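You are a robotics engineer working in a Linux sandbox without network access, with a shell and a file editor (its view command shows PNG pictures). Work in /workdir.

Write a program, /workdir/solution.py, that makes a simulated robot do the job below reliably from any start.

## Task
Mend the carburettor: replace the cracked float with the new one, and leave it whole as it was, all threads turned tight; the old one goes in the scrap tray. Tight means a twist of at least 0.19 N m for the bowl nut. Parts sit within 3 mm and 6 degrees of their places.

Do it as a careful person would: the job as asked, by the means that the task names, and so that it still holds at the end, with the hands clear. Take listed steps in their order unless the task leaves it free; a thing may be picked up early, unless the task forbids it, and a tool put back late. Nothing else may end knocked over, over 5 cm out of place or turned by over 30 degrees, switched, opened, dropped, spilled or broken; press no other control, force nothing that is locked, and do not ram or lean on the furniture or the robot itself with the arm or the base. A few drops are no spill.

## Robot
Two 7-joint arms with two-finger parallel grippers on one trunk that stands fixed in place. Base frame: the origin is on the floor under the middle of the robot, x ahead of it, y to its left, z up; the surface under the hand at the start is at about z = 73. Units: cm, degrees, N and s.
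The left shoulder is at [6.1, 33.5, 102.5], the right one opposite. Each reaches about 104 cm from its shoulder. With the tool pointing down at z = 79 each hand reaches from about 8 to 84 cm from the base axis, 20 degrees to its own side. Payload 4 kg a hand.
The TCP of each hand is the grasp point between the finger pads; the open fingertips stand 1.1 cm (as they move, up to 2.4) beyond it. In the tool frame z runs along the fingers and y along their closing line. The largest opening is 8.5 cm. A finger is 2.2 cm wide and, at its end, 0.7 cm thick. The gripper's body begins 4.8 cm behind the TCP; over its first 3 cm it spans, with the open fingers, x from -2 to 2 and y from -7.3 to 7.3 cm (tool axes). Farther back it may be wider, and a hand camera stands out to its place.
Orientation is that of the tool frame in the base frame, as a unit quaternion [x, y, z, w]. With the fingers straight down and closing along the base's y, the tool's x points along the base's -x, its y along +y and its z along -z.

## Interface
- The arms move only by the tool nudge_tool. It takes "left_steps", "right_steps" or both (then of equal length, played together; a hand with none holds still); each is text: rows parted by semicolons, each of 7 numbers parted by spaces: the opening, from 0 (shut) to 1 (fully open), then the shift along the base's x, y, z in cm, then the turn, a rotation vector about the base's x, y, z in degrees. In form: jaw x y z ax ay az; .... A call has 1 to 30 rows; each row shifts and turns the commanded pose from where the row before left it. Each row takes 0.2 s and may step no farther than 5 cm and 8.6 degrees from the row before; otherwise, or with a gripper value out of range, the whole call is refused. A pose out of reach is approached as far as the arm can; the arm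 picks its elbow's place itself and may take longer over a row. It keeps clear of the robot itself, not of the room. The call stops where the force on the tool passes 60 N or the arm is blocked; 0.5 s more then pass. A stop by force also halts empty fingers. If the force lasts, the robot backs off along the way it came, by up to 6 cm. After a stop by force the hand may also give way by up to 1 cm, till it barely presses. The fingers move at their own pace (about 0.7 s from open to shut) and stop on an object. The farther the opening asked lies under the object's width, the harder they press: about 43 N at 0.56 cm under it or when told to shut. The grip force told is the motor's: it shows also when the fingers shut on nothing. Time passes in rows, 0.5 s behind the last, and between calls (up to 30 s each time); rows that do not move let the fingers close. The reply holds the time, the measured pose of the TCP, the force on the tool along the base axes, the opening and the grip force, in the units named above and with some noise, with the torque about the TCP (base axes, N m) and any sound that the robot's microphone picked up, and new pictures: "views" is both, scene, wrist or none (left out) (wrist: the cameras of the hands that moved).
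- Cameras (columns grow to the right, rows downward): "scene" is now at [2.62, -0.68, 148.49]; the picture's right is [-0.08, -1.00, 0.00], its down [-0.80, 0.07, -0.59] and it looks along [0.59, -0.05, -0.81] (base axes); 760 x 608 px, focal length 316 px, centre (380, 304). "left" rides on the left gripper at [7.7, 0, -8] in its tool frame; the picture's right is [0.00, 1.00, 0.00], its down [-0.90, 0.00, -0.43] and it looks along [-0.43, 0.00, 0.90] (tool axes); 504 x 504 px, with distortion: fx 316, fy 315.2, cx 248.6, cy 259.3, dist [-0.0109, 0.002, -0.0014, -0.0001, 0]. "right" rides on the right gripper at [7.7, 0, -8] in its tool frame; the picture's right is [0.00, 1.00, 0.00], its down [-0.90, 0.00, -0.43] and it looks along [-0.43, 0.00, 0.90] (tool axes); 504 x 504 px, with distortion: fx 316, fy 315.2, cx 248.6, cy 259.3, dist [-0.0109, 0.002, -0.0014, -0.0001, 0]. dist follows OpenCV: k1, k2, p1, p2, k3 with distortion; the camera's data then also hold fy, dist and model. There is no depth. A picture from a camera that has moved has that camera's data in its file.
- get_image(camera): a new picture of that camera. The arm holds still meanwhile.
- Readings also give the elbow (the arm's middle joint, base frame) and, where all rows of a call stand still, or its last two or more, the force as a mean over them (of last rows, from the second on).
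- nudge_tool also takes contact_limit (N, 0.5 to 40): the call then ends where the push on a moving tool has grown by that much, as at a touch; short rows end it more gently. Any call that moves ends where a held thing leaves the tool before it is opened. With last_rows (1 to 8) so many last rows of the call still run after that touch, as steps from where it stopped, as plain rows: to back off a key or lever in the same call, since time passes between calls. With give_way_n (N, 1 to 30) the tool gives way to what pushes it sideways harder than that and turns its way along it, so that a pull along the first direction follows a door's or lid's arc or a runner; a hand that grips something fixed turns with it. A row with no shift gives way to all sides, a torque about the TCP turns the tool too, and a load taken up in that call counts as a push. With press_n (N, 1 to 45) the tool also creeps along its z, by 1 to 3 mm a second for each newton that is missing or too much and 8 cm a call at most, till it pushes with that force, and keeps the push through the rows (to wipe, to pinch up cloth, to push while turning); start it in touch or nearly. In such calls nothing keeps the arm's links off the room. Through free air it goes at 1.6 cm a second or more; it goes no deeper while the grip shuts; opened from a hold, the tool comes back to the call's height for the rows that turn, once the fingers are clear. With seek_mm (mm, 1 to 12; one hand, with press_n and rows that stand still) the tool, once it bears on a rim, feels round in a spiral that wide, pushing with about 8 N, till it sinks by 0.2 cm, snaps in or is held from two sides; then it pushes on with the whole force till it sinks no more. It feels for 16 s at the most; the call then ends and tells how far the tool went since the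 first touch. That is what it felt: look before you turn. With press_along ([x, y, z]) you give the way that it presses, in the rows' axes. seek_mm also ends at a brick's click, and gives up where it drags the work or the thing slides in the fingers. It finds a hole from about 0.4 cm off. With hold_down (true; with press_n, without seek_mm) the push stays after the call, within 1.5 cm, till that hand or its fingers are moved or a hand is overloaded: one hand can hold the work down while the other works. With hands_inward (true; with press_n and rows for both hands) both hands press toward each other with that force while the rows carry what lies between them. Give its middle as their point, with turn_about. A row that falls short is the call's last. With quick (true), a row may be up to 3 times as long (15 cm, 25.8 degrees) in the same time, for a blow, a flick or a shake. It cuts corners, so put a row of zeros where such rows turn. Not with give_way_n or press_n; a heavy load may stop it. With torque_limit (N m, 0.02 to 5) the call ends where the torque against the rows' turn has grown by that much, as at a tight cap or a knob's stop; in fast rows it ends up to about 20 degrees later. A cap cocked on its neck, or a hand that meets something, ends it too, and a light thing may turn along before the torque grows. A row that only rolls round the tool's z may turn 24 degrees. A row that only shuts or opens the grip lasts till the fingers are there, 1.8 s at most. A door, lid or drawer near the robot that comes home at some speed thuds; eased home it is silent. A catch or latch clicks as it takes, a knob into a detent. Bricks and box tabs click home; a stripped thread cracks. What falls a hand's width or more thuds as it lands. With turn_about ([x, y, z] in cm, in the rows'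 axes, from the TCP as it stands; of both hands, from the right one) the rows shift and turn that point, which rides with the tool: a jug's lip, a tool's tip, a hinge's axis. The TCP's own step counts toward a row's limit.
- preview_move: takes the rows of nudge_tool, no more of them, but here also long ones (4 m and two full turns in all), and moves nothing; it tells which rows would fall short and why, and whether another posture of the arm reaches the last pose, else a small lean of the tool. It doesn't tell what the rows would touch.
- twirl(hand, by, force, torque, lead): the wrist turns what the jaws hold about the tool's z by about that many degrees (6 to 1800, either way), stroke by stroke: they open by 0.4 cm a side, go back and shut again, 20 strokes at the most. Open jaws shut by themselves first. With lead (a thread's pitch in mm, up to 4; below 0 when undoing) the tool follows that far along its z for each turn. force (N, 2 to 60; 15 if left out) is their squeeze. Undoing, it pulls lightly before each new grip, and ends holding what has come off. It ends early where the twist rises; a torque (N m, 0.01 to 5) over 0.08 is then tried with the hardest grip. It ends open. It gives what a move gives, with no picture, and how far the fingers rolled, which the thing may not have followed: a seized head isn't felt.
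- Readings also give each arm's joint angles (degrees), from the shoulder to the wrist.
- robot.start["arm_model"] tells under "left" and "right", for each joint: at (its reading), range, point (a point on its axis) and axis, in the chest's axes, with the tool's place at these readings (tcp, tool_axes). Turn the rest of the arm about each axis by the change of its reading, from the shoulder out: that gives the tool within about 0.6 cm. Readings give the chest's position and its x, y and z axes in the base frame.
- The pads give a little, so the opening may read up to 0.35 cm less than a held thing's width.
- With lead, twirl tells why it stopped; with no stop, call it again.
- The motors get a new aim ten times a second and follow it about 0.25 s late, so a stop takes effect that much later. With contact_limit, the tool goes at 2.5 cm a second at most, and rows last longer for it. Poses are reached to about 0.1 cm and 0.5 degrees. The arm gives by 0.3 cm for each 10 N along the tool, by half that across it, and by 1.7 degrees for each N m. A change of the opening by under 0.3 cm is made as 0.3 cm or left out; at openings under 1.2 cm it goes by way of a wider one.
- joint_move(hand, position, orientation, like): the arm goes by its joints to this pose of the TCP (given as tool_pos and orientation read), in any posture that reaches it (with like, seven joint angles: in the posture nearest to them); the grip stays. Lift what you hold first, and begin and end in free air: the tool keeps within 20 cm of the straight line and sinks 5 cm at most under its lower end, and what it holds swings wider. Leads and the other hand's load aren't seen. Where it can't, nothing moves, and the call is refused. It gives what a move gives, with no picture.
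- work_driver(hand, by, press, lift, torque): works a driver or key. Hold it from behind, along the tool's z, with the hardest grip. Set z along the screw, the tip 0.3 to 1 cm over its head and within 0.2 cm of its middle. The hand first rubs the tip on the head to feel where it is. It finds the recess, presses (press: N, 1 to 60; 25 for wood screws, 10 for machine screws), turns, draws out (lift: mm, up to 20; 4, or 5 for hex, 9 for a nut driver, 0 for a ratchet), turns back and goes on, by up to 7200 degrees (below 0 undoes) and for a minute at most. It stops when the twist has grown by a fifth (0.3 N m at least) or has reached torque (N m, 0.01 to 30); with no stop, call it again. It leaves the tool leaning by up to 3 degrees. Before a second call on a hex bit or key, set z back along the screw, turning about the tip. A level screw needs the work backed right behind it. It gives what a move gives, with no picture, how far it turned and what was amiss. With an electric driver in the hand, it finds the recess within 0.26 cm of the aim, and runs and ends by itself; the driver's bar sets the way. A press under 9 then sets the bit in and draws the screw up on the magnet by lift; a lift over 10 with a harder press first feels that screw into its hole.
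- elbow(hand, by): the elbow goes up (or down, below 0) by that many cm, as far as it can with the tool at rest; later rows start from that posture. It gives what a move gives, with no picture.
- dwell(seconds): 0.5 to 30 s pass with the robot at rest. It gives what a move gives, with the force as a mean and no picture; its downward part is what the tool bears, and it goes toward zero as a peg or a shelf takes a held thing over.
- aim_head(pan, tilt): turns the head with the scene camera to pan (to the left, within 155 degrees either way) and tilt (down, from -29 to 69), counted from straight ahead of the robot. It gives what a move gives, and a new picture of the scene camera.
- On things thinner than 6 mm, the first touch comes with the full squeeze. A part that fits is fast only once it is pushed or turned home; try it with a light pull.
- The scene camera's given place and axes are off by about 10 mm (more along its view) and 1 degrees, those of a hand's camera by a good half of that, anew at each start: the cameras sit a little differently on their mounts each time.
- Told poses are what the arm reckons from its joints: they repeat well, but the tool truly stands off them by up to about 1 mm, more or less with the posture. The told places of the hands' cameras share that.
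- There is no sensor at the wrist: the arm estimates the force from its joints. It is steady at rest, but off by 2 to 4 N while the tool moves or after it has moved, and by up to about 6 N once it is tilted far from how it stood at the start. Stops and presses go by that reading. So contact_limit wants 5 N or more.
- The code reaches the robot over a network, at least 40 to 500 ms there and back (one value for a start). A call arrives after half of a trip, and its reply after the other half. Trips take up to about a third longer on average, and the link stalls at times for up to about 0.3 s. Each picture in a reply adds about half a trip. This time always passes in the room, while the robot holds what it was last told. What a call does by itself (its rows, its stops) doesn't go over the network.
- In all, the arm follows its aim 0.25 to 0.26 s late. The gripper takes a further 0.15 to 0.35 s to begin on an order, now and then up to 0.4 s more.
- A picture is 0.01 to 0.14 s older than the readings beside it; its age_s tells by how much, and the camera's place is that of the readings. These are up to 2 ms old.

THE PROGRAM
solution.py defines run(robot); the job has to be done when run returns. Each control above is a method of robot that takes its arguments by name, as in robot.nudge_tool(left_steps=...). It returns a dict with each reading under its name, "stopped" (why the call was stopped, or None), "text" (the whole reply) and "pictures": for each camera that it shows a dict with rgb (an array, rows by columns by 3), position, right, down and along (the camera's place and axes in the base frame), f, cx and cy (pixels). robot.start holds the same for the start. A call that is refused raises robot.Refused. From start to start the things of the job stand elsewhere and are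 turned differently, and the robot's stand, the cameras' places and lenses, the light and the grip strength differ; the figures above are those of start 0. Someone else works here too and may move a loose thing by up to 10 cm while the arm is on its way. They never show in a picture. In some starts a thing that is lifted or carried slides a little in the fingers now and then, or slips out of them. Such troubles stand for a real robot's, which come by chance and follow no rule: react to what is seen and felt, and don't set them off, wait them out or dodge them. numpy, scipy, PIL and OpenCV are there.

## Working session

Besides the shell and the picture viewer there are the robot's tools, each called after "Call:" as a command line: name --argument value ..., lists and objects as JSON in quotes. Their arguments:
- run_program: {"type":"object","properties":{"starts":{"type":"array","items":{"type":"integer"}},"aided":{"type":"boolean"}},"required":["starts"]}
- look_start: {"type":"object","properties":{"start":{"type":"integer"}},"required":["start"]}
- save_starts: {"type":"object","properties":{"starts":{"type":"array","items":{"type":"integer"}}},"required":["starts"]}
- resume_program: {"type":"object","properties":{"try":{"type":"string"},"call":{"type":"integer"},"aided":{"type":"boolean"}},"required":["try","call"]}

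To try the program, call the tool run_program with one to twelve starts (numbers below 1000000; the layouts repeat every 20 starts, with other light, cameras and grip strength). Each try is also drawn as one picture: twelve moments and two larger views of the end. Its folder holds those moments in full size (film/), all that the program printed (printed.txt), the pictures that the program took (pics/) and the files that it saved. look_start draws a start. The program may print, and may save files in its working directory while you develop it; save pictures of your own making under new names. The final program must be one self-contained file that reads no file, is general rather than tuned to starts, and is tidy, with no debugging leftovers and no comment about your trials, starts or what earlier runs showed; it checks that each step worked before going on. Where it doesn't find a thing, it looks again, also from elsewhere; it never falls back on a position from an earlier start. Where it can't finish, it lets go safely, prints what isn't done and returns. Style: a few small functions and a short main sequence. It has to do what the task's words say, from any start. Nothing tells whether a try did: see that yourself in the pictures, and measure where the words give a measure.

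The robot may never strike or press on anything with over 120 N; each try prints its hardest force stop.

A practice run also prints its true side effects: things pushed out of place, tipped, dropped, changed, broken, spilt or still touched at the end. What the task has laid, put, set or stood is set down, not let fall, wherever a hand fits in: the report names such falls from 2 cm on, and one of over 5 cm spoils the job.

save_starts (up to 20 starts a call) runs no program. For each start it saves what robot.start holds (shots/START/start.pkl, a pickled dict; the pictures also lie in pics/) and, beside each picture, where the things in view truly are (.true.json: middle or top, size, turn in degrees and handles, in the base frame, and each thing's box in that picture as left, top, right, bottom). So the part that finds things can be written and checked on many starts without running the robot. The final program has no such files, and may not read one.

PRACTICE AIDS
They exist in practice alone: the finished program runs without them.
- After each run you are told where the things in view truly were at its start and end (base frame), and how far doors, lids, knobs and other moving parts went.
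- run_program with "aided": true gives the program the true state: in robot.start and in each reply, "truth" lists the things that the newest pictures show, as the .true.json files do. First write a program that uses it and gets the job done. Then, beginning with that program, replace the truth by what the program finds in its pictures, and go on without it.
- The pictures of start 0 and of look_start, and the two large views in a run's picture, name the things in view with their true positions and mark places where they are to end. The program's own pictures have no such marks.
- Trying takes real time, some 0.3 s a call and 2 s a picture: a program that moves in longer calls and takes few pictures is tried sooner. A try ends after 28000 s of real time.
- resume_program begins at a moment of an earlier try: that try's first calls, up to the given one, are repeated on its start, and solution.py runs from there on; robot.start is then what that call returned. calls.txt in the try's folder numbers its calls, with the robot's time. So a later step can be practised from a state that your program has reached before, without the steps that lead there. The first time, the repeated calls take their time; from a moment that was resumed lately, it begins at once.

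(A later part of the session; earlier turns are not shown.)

Call:
run_program --starts '[90101,91203,92304,93406,94507,95609,96711,97813,98915,100019,101126,102235]'

```text
start 90101: the program ran to its end; ended at 1168 s after 445 calls; force stops 0; side effects: none; picture: runs/077_start90101/film.png
truly, at the start (base frame, cm): new float middle [64.8, -5.3, 74.0], turned 72.0 degrees; float bowl middle [59.2, 5.0, 80.7], turned -90.0 degrees; bowl nut middle [59.2, 5.0, 83.6], turned -90.0 degrees; scrap tray top [71.2, 17.0, 73.4], turned -90.0 degrees; flange nut middle [57.9, 31.0, 74.8], turned -90.0 degrees; variator boss middle [56.7, -16.0, 74.9], turned -90.0 degrees; stem seal middle [57.9, 35.5, 74.8], turned -90.0 degrees; outer valve spring middle [63.6, 35.0, 75.9], turned -90.0 degrees; spring seat middle [57.9, 40.3, 75.2], turned -90.0 degrees; plate slide middle [62.2, -15.8, 73.8], turned -90.0 degrees; inner valve spring middle [63.6, 40.3, 75.9], turned -90.0 degrees; rocker carrier middle [69.5, 33.2, 75.1], turned -90.0 degrees; plate slide middle [66.7, -15.8, 73.8], turned -90.0 degrees; scrap tray middle [71.2, 17.0, 74.2], turned -90.0 degrees; roller weight middle [56.7, -40.0, 74.7], turned -90.0 degrees; spring retainer middle [69.7, 40.7, 74.8], turned -90.0 degrees
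truly, at the end (base frame, cm): float bowl middle [59.2, 4.9, 80.7], turned -89.0 degrees; bowl nut middle [59.2, 5.0, 83.6], turned -166.0 degrees; cracked float middle [71.3, 17.0, 74.4], turned -158.0 degrees; scrap tray top [71.2, 17.0, 73.4], turned -90.0 degrees; roller weight middle [56.7, -49.0, 74.7], turned -90.0 degrees; roller weight middle [56.7, -44.5, 74.7], turned -90.0 degrees; lapped cylinder head middle [64.0, 51.6, 80.6], turned -90.0 degrees; spring seat middle [57.9, 62.7, 75.2], turned -90.0 degrees; spring seat middle [57.9, 40.3, 75.2], turned -90.0 degrees; roller weight middle [56.7, -40.0, 74.7], turned -90.0 degrees; roller weight middle [61.7, -49.0, 74.7], turned -90.0 degrees; roller weight middle [61.7, -44.5, 74.7], turned -90.0 degrees; roller holder middle [59.2, -44.5, 73.5], turned -90.0 degrees; inner valve spring middle [63.6, 62.7, 75.9], turned -90.0 degrees; inner valve spring middle [63.6, 40.3, 75.9], turned -90.0 degrees; stem seal middle [57.9, 35.5, 74.8], turned -90.0 degrees
bowl nut: it slipped out of the fingers
The carburettor is mended.

start 91203: the program ran to its end; ended at 1243 s after 495 calls; force stops 0; side effects: none; picture: runs/077_start91203/film.png
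truly, at the start (base frame, cm): new float middle [73.7, -7.5, 74.0], turned 100.0 degrees; float bowl middle [59.2, -5.0, 80.7], turned -90.0 degrees; bowl nut middle [59.2, -5.0, 83.6], turned -90.0 degrees; scrap tray top [71.2, 7.0, 73.4], turned -90.0 degrees; variator boss middle [56.7, -26.0, 74.9], turned -90.0 degrees; flange nut middle [57.9, 21.0, 74.8], turned -90.0 degrees; plate slide middle [62.2, -25.8, 73.8], turned -90.0 degrees; stem seal middle [57.9, 25.5, 74.8], turned -90.0 degrees; outer valve spring middle [63.6, 25.0, 75.9], turned -90.0 degrees; plate slide middle [66.7, -25.8, 73.8], turned -90.0 degrees; spring seat middle [57.9, 30.3, 75.2], turned -90.0 degrees; inner valve spring middle [63.6, 30.3, 75.9], turned -90.0 degrees
truly, at the end (base frame, cm): new float middle [59.3, -4.9, 80.1], turned -3.0 degrees; float bowl middle [59.2, -5.0, 80.7], turned 124.0 degrees; bowl nut middle [59.2, -5.0, 83.6], turned -142.0 degrees; cracked float middle [71.1, 6.6, 74.4], turned -88.0 degrees; scrap tray top [71.2, 7.0, 73.4], turned -90.0 degrees; roller weight middle [56.7, -50.0, 74.7], turned -90.0 degrees; roller weight middle [56.7, -54.5, 74.7], turned -90.0 degrees; spring seat middle [57.9, 52.7, 75.2], turned -90.0 degrees; roller weight middle [56.7, -59.0, 74.7], turned -90.0 degrees; inner valve spring middle [63.6, 52.7, 75.9], turned -90.0 degrees; roller weight middle [61.7, -50.0, 74.7], turned -90.0 degrees; roller weight middle [61.7, -54.5, 74.7], turned -90.0 degrees; roller holder middle [59.2, -54.5, 73.5], turned -90.0 degrees; roller weight middle [61.7, -59.0, 74.7], turned -90.0 degrees; lapped cylinder head middle [64.0, 41.6, 80.6], turned -90.0 degrees; parts board middle [63.9, 41.5, 74.2], turned -90.0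 degrees
float bowl: it slipped out of the fingers
bowl nut: it slipped out of the fingers
The carburettor is mended.

start 92304: the program ran to its end; ended at 1095 s after 442 calls; force stops 0; side effects: none; picture: runs/077_start92304/film.png
truly, at the start (base frame, cm): new float middle [68.9, -13.4, 74.0], turned -104.0 degrees; float bowl middle [54.2, -10.0, 80.7], turned -90.0 degrees; bowl nut middle [54.2, -10.0, 83.6], turned -90.0 degrees; scrap tray top [66.2, 2.0, 73.4], turned -90.0 degrees; variator boss middle [51.7, -31.0, 74.9], turned -90.0 degrees; plate slide middle [57.2, -30.8, 73.8], turned -90.0 degrees; plate slide middle [61.7, -30.8, 73.8], turned -90.0 degrees; plate slide middle [66.2, -30.8, 73.8], turned -90.0 degrees; roller weight middle [51.7, -55.0, 74.7], turned -90.0 degrees; flange nut middle [52.9, 16.0, 74.8], turned -90.0 degrees; roller weight middle [56.7, -55.0, 74.7], turned -90.0 degrees; stem seal middle [52.9, 20.5, 74.8], turned -90.0 degrees; outer valve spring middle [58.6, 20.0, 75.9], turned -90.0 degrees
truly, at the end (base frame, cm): new float middle [54.2, -10.0, 80.1], turned -169.0 degrees; float bowl middle [54.3, -9.9, 80.7], turned -80.0 degrees; bowl nut middle [54.2, -10.0, 83.6], turned -145.0 degrees; cracked float middle [66.4, 2.0, 74.4], turned 54.0 degrees; scrap tray top [66.2, 2.0, 73.4], turned -90.0 degrees; roller weight middle [51.7, -55.0, 74.7], turned -90.0 degrees; spring seat middle [52.9, 47.7, 75.2], turned -90.0 degrees; roller weight middle [51.7, -59.5, 74.7], turned -90.0 degrees; inner valve spring middle [58.6, 47.7, 75.9], turned -90.0 degrees; roller weight middle [56.7, -55.0, 74.7], turned -90.0 degrees; roller weight middle [51.7, -64.0, 74.7],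 turned -90.0 degrees; roller weight middle [56.7, -59.5, 74.7], turned -90.0 degrees; roller holder middle [54.2, -59.5, 73.5], turned -90.0 degrees; roller weight middle [56.7, -64.0, 74.7], turned -90.0 degrees; lapped cylinder head middle [59.0, 36.6, 80.6], turned -90.0 degrees; spring retainer middle [64.7, 47.3, 74.8], turned -90.0 degrees
The carburettor is mended.

start 93406: the program ran to its end; ended at 1183 s after 443 calls; force stops 0; side effects: none; picture: runs/077_start93406/film.png
truly, at the start (base frame, cm): new float middle [45.7, -10.7, 74.0], turned -58.0 degrees; float bowl middle [59.2, -5.0, 80.7], turned -90.0 degrees; bowl nut middle [59.2, -5.0, 83.6], turned -90.0 degrees; scrap tray top [71.2, 7.0, 73.4], turned -90.0 degrees; variator boss middle [56.7, -26.0, 74.9], turned -90.0 degrees; plate slide middle [62.2, -25.8, 73.8], turned -90.0 degrees; plate slide middle [66.7, -25.8, 73.8], turned -90.0 degrees; flange nut middle [57.9, 21.0, 74.8], turned -90.0 degrees; roller weight middle [56.7, -50.0, 74.7], turned -90.0 degrees; stem seal middle [57.9, 25.5, 74.8], turned -90.0 degrees; plate slide middle [71.2, -25.8, 73.8], turned -90.0 degrees; roller weight middle [61.7, -50.0, 74.7], turned -90.0 degrees; outer valve spring middle [63.6, 25.0, 75.9], turned -90.0 degrees; roller weight middle [56.7, -54.5, 74.7], turned -90.0 degrees; spring seat middle [57.9, 30.3, 75.2], turned -90.0 degrees; roller weight middle [61.7, -54.5, 74.7], turned -90.0 degrees
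truly, at the end (base frame, cm): new float middle [59.2, -5.0, 80.1], turned -59.0 degrees; float bowl middle [59.3, -5.0, 80.7], turned -21.0 degrees; bowl nut middle [59.2, -5.0, 83.6], turned -145.0 degrees; cracked float middle [71.3, 6.9, 74.4], turned -99.0 degrees; scrap tray top [71.2, 7.0, 73.4], turned -90.0 degrees; spring seat middle [57.9, 52.7, 75.2], turned -90.0 degrees; roller weight middle [56.7, -50.0, 74.7], turned -90.0 degrees; roller weight middle [56.7, -54.5, 74.7], turned -90.0 degrees; roller weight middle [56.7, -59.0, 74.7], turned -90.0 degrees; inner valve spring middle [63.6, 52.7, 75.9], turned -90.0 degrees; roller weight middle [61.7, -50.0, 74.7], turned -90.0 degrees; roller weight middle [61.7, -54.5, 74.7], turned -90.0 degrees; roller holder middle [59.2, -54.5, 73.5], turned -90.0 degrees; lapped cylinder head middle [64.0, 41.6, 80.6], turned -90.0 degrees; roller weight middle [61.7, -59.0, 74.7], turned -90.0 degrees; parts board middle [63.9, 41.5, 74.2], turned -90.0 degrees
The carburettor is mended.

start 94507: the program ran to its end; ended at 1281 s after 458 calls; force stops 0; side effects: none; picture: runs/077_start94507/film.png
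truly, at the start (base frame, cm): new float middle [42.9, -4.8, 74.0], turned -89.0 degrees; float bowl middle [59.2, -5.0, 80.7], turned -90.0 degrees; bowl nut middle [59.2, -5.0, 83.6], turned -90.0 degrees; scrap tray top [64.5, -14.8, 73.4], turned -150.0 degrees; variator boss middle [56.7, -26.0, 74.9], turned -90.0 degrees; plate slide middle [62.2, -25.8, 73.8], turned -90.0 degrees; plate slide middle [66.7, -25.8, 73.8], turned -90.0 degrees; scrap tray middle [64.5, -14.8, 74.2], turned -150.0 degrees; flange nut middle [57.9, 21.0, 74.8], turned -90.0 degrees; plate slide middle [71.2, -25.8, 73.8], turned -90.0 degrees; stem seal middle [57.9, 25.5, 74.8], turned -90.0 degrees; roller weight middle [56.7, -50.0, 74.7], turned -90.0 degrees; outer valve spring middle [63.6, 25.0, 75.9], turned -90.0 degrees; roller weight middle [61.7, -50.0, 74.7], turned -90.0 degrees; spring seat middle [57.9, 30.3, 75.2], turned -90.0 degrees; roller weight middle [56.7, -54.5, 74.7], turned -90.0 degrees
truly, at the end (base frame, cm): new float middle [59.2, -5.0, 80.1], turned -108.0 degrees; float bowl middle [59.2, -4.9, 80.7], turned -70.0 degrees; bowl nut middle [59.2, -5.0, 83.6], turned -138.0 degrees; cracked float middle [64.4, -14.7, 74.4], turned -90.0 degrees; scrap tray top [64.5, -14.8, 73.4], turned -150.0 degrees; roller weight middle [56.7, -50.0, 74.7], turned -90.0 degrees; roller weight middle [56.7, -54.5, 74.7], turned -90.0 degrees; spring seat middle [57.9, 52.7, 75.2], turned -90.0 degrees; roller weight middle [56.7, -59.0, 74.7], turned -90.0 degrees; inner valve spring middle [63.6, 52.7, 75.9], turned -90.0 degrees; roller weight middle [61.7, -50.0, 74.7], turned -90.0 degrees; roller weight middle [61.7, -54.5, 74.7], turned -90.0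 degrees; roller holder middle [59.2, -54.5, 73.5], turned -90.0 degrees; roller weight middle [61.7, -59.0, 74.7], turned -90.0 degrees; lapped cylinder head middle [64.0, 41.6, 80.6], turned -90.0 degrees; parts board middle [63.9, 41.5, 74.2], turned -90.0 degrees
The carburettor is mended.

start 95609: the program ran to its end; ended at 1197 s after 488 calls; force stops 0; side effects: none; picture: runs/077_start95609/film.png
truly, at the start (base frame, cm): new float middle [69.2, -6.8, 74.0], turned 25.0 degrees; float bowl middle [59.2, -5.0, 80.7], turned -90.0 degrees; bowl nut middle [59.2, -5.0, 83.6], turned -90.0 degrees; scrap tray top [71.2, 7.0, 73.4], turned -90.0 degrees; flange nut middle [57.9, 21.0, 74.8], turned -90.0 degrees; stem seal middle [57.9, 25.5, 74.8], turned -90.0 degrees; spring seat middle [57.9, 30.3, 75.2], turned -90.0 degrees; outer valve spring middle [63.6, 25.0, 75.9], turned -90.0 degrees; variator boss middle [56.7, -26.0, 74.9], turned -90.0 degrees; inner valve spring middle [63.6, 30.3, 75.9], turned -90.0 degrees; rocker carrier middle [69.5, 23.2, 75.1], turned -90.0 degrees; plate slide middle [62.2, -25.8, 73.8], turned -90.0 degrees; spring retainer middle [69.7, 30.7, 74.8], turned -90.0 degrees; lapped cylinder head middle [64.0, 41.6, 80.6], turned -90.0 degrees
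truly, at the end (base frame, cm): new float middle [59.2, -5.0, 80.1], turned 73.0 degrees; float bowl middle [59.3, -5.0, 80.7], turned -90.0 degrees; bowl nut middle [59.2, -5.0, 83.6], turned -147.0 degrees; cracked float middle [70.8, 6.7, 74.4], turned -86.0 degrees; scrap tray top [71.2, 7.0, 73.4], turned -90.0 degrees; spring seat middle [57.9, 52.7, 75.2], turned -90.0 degrees; roller weight middle [56.7, -50.0, 74.7], turned -90.0 degrees; roller weight middle [56.7, -54.5, 74.7], turned -90.0 degrees; roller weight middle [56.7, -59.0, 74.7], turned -90.0 degrees; inner valve spring middle [63.6, 52.7, 75.9], turned -90.0 degrees; roller weight middle [61.7, -50.0, 74.7], turned -90.0 degrees; roller weight middle [61.7, -54.5, 74.7], turned -90.0 degrees; roller holder middle [59.2, -54.5, 73.5], turned -90.0 degrees; lapped cylinder head middle [64.0, 41.6, 80.6], turned -90.0 degrees; roller weight middle [61.7, -59.0, 74.7], turned -90.0 degrees; parts board middle [63.9, 41.5, 74.2], turned -90.0 degrees
new float: it is no longer there
The carburettor is mended.

start 96711: the program ran to its end; ended at 1290 s after 428 calls; force stops 0; side effects: none; picture: runs/077_start96711/film.png
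truly, at the start (base frame, cm): new float middle [60.9, 17.8, 74.0], turned 13.0 degrees; float bowl middle [64.2, 5.0, 80.7], turned -90.0 degrees; bowl nut middle [64.2, 5.0, 83.6], turned -90.0 degrees; scrap tray top [76.2, 17.0, 73.4], turned -90.0 degrees; flange nut middle [62.9, 31.0, 74.8], turned -90.0 degrees; stem seal middle [62.9, 35.5, 74.8], turned -90.0 degrees; spring seat middle [62.9, 40.3, 75.2], turned -90.0 degrees; outer valve spring middle [68.6, 35.0, 75.9], turned -90.0 degrees; variator boss middle [61.7, -16.0, 74.9], turned -90.0 degrees; inner valve spring middle [68.6, 40.3, 75.9], turned -90.0 degrees; rocker carrier middle [74.5, 33.2, 75.1], turned -90.0 degrees; plate slide middle [67.2, -15.8, 73.8], turned -90.0 degrees; spring retainer middle [74.7, 40.7, 74.8], turned -90.0 degrees; lapped cylinder head middle [69.0, 51.6, 80.6], turned -90.0 degrees; plate slide middle [71.7, -15.8, 73.8], turned -90.0 degrees; scrap tray middle [76.2, 17.0, 74.2], turned -90.0 degrees
truly, at the end (base frame, cm): float bowl middle [64.1, 5.1, 80.7], turned -119.0 degrees; bowl nut middle [64.2, 5.0, 83.6], turned -110.0 degrees; cracked float middle [75.8, 17.0, 74.4], turned -108.0 degrees; scrap tray top [76.2, 17.0, 73.4], turned -90.0 degrees; roller weight middle [61.7, -49.0, 74.7], turned -90.0 degrees; roller weight middle [61.7, -44.5, 74.7], turned -90.0 degrees; spring seat middle [62.9, 62.7, 75.2], turned -90.0 degrees; roller weight middle [61.7, -40.0, 74.7], turned -90.0 degrees; spring seat middle [62.9, 40.3, 75.2], turned -90.0 degrees; lapped cylinder head middle [69.0, 51.6, 80.6], turned -90.0 degrees; roller weight middle [66.7, -49.0, 74.7], turned -90.0 degrees; roller holder middle [64.2, -44.5, 73.5], turned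 -90.0 degrees; roller weight middle [66.7, -44.5, 74.7], turned -90.0 degrees; stem seal middle [62.9, 35.5, 74.8], turned -90.0 degrees; inner valve spring middle [68.6, 62.7, 75.9], turned -90.0 degrees; roller weight middle [66.7, -40.0, 74.7], turned -90.0 degrees
The carburettor is mended.

start 97813: the program ran to its end; ended at 1256 s after 487 calls; force stops 0; side effects: none; picture: runs/077_start97813/film.png
truly, at the start (base frame, cm): new float middle [35.6, -10.4, 74.0], turned -114.0 degrees; float bowl middle [54.2, -10.0, 80.7], turned -90.0 degrees; bowl nut middle [54.2, -10.0, 83.6], turned -90.0 degrees; scrap tray top [66.2, 2.0, 73.4], turned -90.0 degrees; flange nut middle [52.9, 16.0, 74.8], turned -90.0 degrees; stem seal middle [52.9, 20.5, 74.8], turned -90.0 degrees; outer valve spring middle [58.6, 20.0, 75.9], turned -90.0 degrees; spring seat middle [52.9, 25.3, 75.2], turned -90.0 degrees; inner valve spring middle [58.6, 25.3, 75.9], turned -90.0 degrees; variator boss middle [51.7, -31.0, 74.9], turned -90.0 degrees; rocker carrier middle [64.5, 18.2, 75.1], turned -90.0 degrees; plate slide middle [57.2, -30.8, 73.8], turned -90.0 degrees; spring retainer middle [64.7, 25.7, 74.8], turned -90.0 degrees; lapped cylinder head middle [59.0, 36.6, 80.6], turned -90.0 degrees; plate slide middle [61.7, -30.8, 73.8], turned -90.0 degrees; scrap tray middle [66.2, 2.0, 74.2], turned -90.0 degrees
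truly, at the end (base frame, cm): new float middle [54.3, -10.0, 80.1], turned -137.0 degrees; float bowl middle [54.3, -10.0, 80.7], turned -89.0 degrees; bowl nut middle [54.2, -10.0, 83.6], turned -146.0 degrees; cracked float middle [66.2, 1.7, 74.4], turned -35.0 degrees; scrap tray top [66.2, 2.0, 73.4], turned -90.0 degrees; spring seat middle [52.9, 47.7, 75.2], turned -90.0 degrees; roller weight middle [51.7, -55.0, 74.7], turned -90.0 degrees; roller weight middle [51.7, -59.5, 74.7], turned -90.0 degrees; inner valve spring middle [58.6, 47.7, 75.9], turned -90.0 degrees; roller weight middle [56.7, -55.0, 74.7], turned -90.0 degrees; roller weight middle [51.7, -64.0, 74.7], turned -90.0 degrees; roller weight middle [56.7, -59.5, 74.7], turned -90.0 degrees; roller holder middle [54.2, -59.5, 73.5], turned -90.0 degrees; roller weight middle [56.7, -64.0, 74.7], turned -90.0 degrees; lapped cylinder head middle [59.0, 36.6, 80.6], turned -90.0 degrees; spring retainer middle [64.7, 47.3, 74.8], turned -90.0 degrees
jet baffle: it is no longer there
The carburettor is mended.

start 98915: the program ran to its end; ended at 1159 s after 466 calls; force stops 0; side effects: none; picture: runs/077_start98915/film.png
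truly, at the start (base frame, cm): new float middle [45.1, -15.6, 74.0], turned -77.0 degrees; float bowl middle [54.2, 0.0, 80.7], turned -90.0 degrees; bowl nut middle [54.2, 0.0, 83.6], turned -90.0 degrees; scrap tray top [66.2, 12.0, 73.4], turned -90.0 degrees; variator boss middle [51.7, -21.0, 74.9], turned -90.0 degrees; plate slide middle [57.2, -20.8, 73.8], turned -90.0 degrees; flange nut middle [52.9, 26.0, 74.8], turned -90.0 degrees; outer valve spring middle [58.6, 30.0, 75.9], turned -90.0 degrees; stem seal middle [52.9, 30.5, 74.8], turned -90.0 degrees; plate slide middle [61.7, -20.8, 73.8], turned -90.0 degrees; spring seat middle [52.9, 35.3, 75.2], turned -90.0 degrees; inner valve spring middle [58.6, 35.3, 75.9], turned -90.0 degrees; plate slide middle [66.2, -20.8, 73.8], turned -90.0 degrees; rocker carrier middle [64.5, 28.2, 75.1], turned -90.0 degrees; scrap tray middle [66.2, 12.0, 74.2], turned -90.0 degrees; spring retainer middle [64.7, 35.7, 74.8], turned -90.0 degrees
truly, at the end (base frame, cm): float bowl middle [54.1, 0.0, 80.7], turned -64.0 degrees; bowl nut middle [54.2, 0.0, 83.6], turned -116.0 degrees; cracked float middle [66.4, 11.9, 74.4], turned -145.0 degrees; scrap tray top [66.2, 12.0, 73.4], turned -90.0 degrees; roller weight middle [51.7, -54.0, 74.7], turned -90.0 degrees; roller weight middle [51.7, -49.5, 74.7], turned -90.0 degrees; spring seat middle [52.9, 57.7, 75.2], turned -90.0 degrees; lapped cylinder head middle [59.0, 46.6, 80.6], turned -90.0 degrees; roller weight middle [51.7, -45.0, 74.7], turned -90.0 degrees; inner valve spring middle [58.6, 57.7, 75.9], turned -90.0 degrees; roller weight middle [56.7, -54.0, 74.7], turned -90.0 degrees; roller weight middle [56.7, -49.5, 74.7], turned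 -90.0 degrees; roller holder middle [54.2, -49.5, 73.5], turned -90.0 degrees; roller weight middle [56.7, -45.0, 74.7], turned -90.0 degrees; parts board middle [58.9, 46.5, 74.2], turned -90.0 degrees; spring seat middle [52.9, 35.3, 75.2], turned -90.0 degrees
jet baffle: it slipped out of the fingers
The carburettor is mended.

start 100019: the program ran to its end; ended at 1081 s after 425 calls; force stops 0; side effects: none; picture: runs/077_start100019/film.png
truly, at the start (base frame, cm): new float middle [48.4, -2.7, 74.0], turned 18.0 degrees; float bowl middle [59.2, 5.0, 80.7], turned -90.0 degrees; bowl nut middle [59.2, 5.0, 83.6], turned -90.0 degrees; scrap tray top [66.0, -5.7, 73.4], turned -80.0 degrees; variator boss middle [56.7, -16.0, 74.9], turned -90.0 degrees; plate slide middle [62.2, -15.9, 73.8], turned -90.0 degrees; plate slide middle [66.7, -15.9, 73.8], turned -90.0 degrees; scrap tray middle [66.0, -5.7, 74.2], turned -80.0 degrees; plate slide middle [71.2, -15.9, 73.8], turned -90.0 degrees; roller weight middle [56.7, -40.0, 74.7], turned -90.0 degrees; flange nut middle [57.9, 31.0, 74.8], turned -90.0 degrees; roller weight middle [61.7, -40.0, 74.7], turned -90.0 degrees; stem seal middle [57.9, 35.5, 74.8], turned -90.0 degrees; roller weight middle [56.7, -44.5, 74.7], turned -90.0 degrees; roller weight middle [61.7, -44.5, 74.7], turned -90.0 degrees; outer valve spring middle [63.6, 35.0, 75.9], turned -90.0 degrees
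truly, at the end (base frame, cm): float bowl middle [59.2, 4.9, 80.7], turned -85.0 degrees; bowl nut middle [59.2, 5.0, 83.6], turned -112.0 degrees; cracked float middle [65.6, -5.8, 74.4], turned -84.0 degrees; scrap tray top [66.0, -5.7, 73.4], turned -80.0 degrees; roller weight middle [56.7, -49.0, 74.7], turned -90.0 degrees; roller weight middle [56.7, -44.5, 74.7], turned -90.0 degrees; lapped cylinder head middle [64.1, 51.6, 80.6], turned -90.0 degrees; spring seat middle [57.9, 62.7, 75.2], turned -90.0 degrees; spring seat middle [57.9, 40.3, 75.2], turned -90.0 degrees; roller weight middle [56.7, -40.0, 74.7], turned -90.0 degrees; roller weight middle [61.7, -49.0, 74.7], turned -90.0 degrees; roller weight middle [61.7, -44.5, 74.7], turned -90.0 degrees; roller holder middle [59.2, -44.5, 73.5], turned -90.0 degrees; inner valve spring middle [63.6, 62.7, 75.9], turned -90.0 degrees; inner valve spring middle [63.6, 40.3, 75.9], turned -90.0 degrees; stem seal middle [57.9, 35.5, 74.8], turned -90.0 degrees
The carburettor is mended.

start 101126: the program ran to its end; ended at 1117 s after 435 calls; force stops 0; side effects: none; picture: runs/077_start101126/film.png
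truly, at the start (base frame, cm): new float middle [45.7, -10.7, 74.0], turned -58.0 degrees; float bowl middle [59.2, -5.0, 80.7], turned -90.0 degrees; bowl nut middle [59.2, -5.0, 83.6], turned -90.0 degrees; scrap tray top [71.2, 7.0, 73.4], turned -90.0 degrees; variator boss middle [56.7, -26.0, 74.9], turned -90.0 degrees; plate slide middle [62.2, -25.9, 73.8], turned -90.0 degrees; plate slide middle [66.7, -25.9, 73.8], turned -90.0 degrees; flange nut middle [57.9, 21.0, 74.8], turned -90.0 degrees; stem seal middle [57.9, 25.5, 74.8], turned -90.0 degrees; plate slide middle [71.2, -25.9, 73.8], turned -90.0 degrees; spring seat middle [57.9, 30.3, 75.2], turned -90.0 degrees; outer valve spring middle [63.6, 25.0, 75.9], turned -90.0 degrees; inner valve spring middle [63.6, 30.3, 75.9], turned -90.0 degrees; roller weight middle [56.7, -50.0, 74.7], turned -90.0 degrees; roller weight middle [61.7, -50.0, 74.7], turned -90.0 degrees; rocker carrier middle [69.5, 23.2, 75.1], turned -90.0 degrees
truly, at the end (base frame, cm): new float middle [59.2, -4.9, 80.1], turned -59.0 degrees; float bowl middle [59.2, -4.9, 80.7], turned -40.0 degrees; bowl nut middle [59.2, -5.0, 83.6], turned -149.0 degrees; cracked float middle [71.4, 6.6, 74.4], turned -98.0 degrees; scrap tray top [71.2, 7.0, 73.4], turned -90.0 degrees; spring seat middle [57.9, 52.7, 75.2], turned -90.0 degrees; roller weight middle [56.7, -50.0, 74.7], turned -90.0 degrees; roller weight middle [56.7, -54.5, 74.7], turned -90.0 degrees; roller weight middle [56.7, -59.0, 74.7], turned -90.0 degrees; inner valve spring middle [63.6, 52.7, 75.9], turned -90.0 degrees; roller weight middle [61.7, -50.0, 74.7], turned -90.0 degrees; roller weight middle [61.7, -54.5, 74.7], turned -90.0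 degrees; roller holder middle [59.2, -54.5, 73.5], turned -90.0 degrees; lapped cylinder head middle [64.1, 41.6, 80.6], turned -90.0 degrees; roller weight middle [61.7, -59.0, 74.7], turned -90.0 degrees; parts board middle [63.9, 41.5, 74.2], turned -90.0 degrees
The carburettor is mended.

start 102235: the program ran to its end; ended at 1178 s after 481 calls; force stops 0; side effects: none; picture: runs/077_start102235/film.png
truly, at the start (base frame, cm): new float middle [45.1, -15.6, 74.0], turned -77.0 degrees; float bowl middle [54.2, 0.0, 80.7], turned -90.0 degrees; bowl nut middle [54.2, 0.0, 83.6], turned -90.0 degrees; scrap tray top [66.2, 12.0, 73.4], turned -90.0 degrees; flange nut middle [52.9, 26.0, 74.8], turned -90.0 degrees; stem seal middle [52.9, 30.5, 74.8], turned -90.0 degrees; outer valve spring middle [58.6, 30.0, 75.9], turned -90.0 degrees; spring seat middle [52.9, 35.3, 75.2], turned -90.0 degrees; inner valve spring middle [58.6, 35.3, 75.9], turned -90.0 degrees; rocker carrier middle [64.5, 28.2, 75.1], turned -90.0 degrees; spring retainer middle [64.7, 35.7, 74.8], turned -90.0 degrees; scrap tray middle [66.2, 12.0, 74.2], turned -90.0 degrees; lapped cylinder head middle [59.1, 46.6, 80.6], turned -90.0 degrees; variator boss middle [51.7, -21.0, 74.9], turned -90.0 degrees; parts board middle [58.9, 46.5, 74.2], turned -90.0 degrees; plate slide middle [57.2, -20.9, 73.8], turned -90.0 degrees
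truly, at the end (base frame, cm): float bowl middle [54.2, -0.1, 80.7], turned 44.0 degrees; bowl nut middle [54.2, 0.0, 83.6], turned -115.0 degrees; cracked float middle [66.1, 11.9, 74.4], turned -144.0 degrees; scrap tray top [66.2, 12.0, 73.4], turned -90.0 degrees; roller weight middle [51.7, -54.0, 74.7], turned -90.0 degrees; roller weight middle [51.7, -49.5, 74.7], turned -90.0 degrees; spring seat middle [52.9, 57.7, 75.2], turned -90.0 degrees; lapped cylinder head middle [59.1, 46.6, 80.6], turned -90.0 degrees; roller weight middle [51.7, -45.0, 74.7], turned -90.0 degrees; roller weight middle [56.7, -54.0, 74.7], turned -90.0 degrees; roller weight middle [56.7, -49.5, 74.7], turned -90.0 degrees; inner valve spring middle [58.6, 57.7, 75.9], turned -90.0 degrees; roller holder middle [54.2, -49.5, 73.5], turned -90.0 degrees; roller weight middle [56.7, -45.0, 74.7], turned -90.0 degrees; parts board middle [58.9, 46.5, 74.2], turned -90.0 degrees; spring seat middle [52.9, 35.3, 75.2], turned -90.0 degrees
float bowl: it slipped out of the fingers
float bowl: it slipped out of the fingers
new float: the fingers did not close on it
The carburettor is mended.
```

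```bash
cd /workdir && cmp solution.py dev/final_v4.py && echo same && wc -l solution.py && cat /tmp/inner.py && ls -d */ | head -30
```

```text
same
847 solution.py
import json,glob,sys,cv2,numpy as np
B={0:(59.2,-5),1:(59.2,5),2:(59.2,-10),3:(59.2,-5),4:(54.2,-10),5:(59.2,5),6:(59.2,-5),7:(59.2,-5),8:(54.2,5),9:(59.2,-5),10:(64.2,5),11:(64.2,5),12:(54.2,-5),13:(54.2,-10),14:(59.2,5),15:(54.2,0),16:(59.2,10),17:(59.2,0),18:(59.2,-10),19:(59.2,5)}
rows=[[],[],[]]
def crop(f,p,r):
    c=json.load(open(f[:-3]+'json')); d=np.array(p)-c['position']; x,y,z=(d@np.array(c[k]) for k in('right','down','along'))
    if z<3: return None
    u,v=c['cx']+c['f']*x/z,c['cy']+c['f']*y/z; s=c['f']*r/z
    im=cv2.imread(f)
    if not(s<u<im.shape[1]-s and s*.6<v<im.shape[0]-s): return None
    k=65/s; return cv2.warpAffine(im,np.array([[k,0,65-k*u],[0,k,65-k*v]]),(130,130),flags=cv2.INTER_CUBIC)
for d in sorted(glob.glob(f'runs/{sys.argv[1]}_*')):
    if "Stopped" in open(d+"/printed.txt").read(): continue
    n=int(d.split('start')[1]); x,y=B[n%20]; F=sorted((f for f in glob.glob(d+'/pics/*.png') if 'scene' not in f),key=lambda f:int(f.split('/')[-1].split('_')[0]))
    got=None
    for f in F[::-1]:
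        c=crop(f,(x,y,81.2),4)
        if c is None: continue
        m=c[30:100,30:100].astype(float)+6; yellow=(np.log(m[...,0]/m[...,1])<-.35)&(m[...,2]>m[...,1])
        if yellow.mean()>.42 and int(f.split("/")[-1].split("_")[0])<int(F[-1].split("/")[-1].split("_")[0])-95: got=c; break
    last=next(c for c in (crop(f,(x,y,81.5),5) for f in F[::-1][3:]) if c is not None)
    for r,c in zip(rows,(got,last,cv2.resize(cv2.imread(F[-2])[130:430,100:400],(130,130)))):
        c=np.zeros((130,130,3),'uint8') if c is None else ((c/255.)**.75*255).astype('uint8'); cv2.putText(c,str(n),(2,12),0,.4,(255,0,255),1); r.append(c)
cv2.imwrite('/tmp/m.png',np.vstack([np.hstack(r) for r in rows]))
dev/
pics/
runs/
shots/
start0/
```

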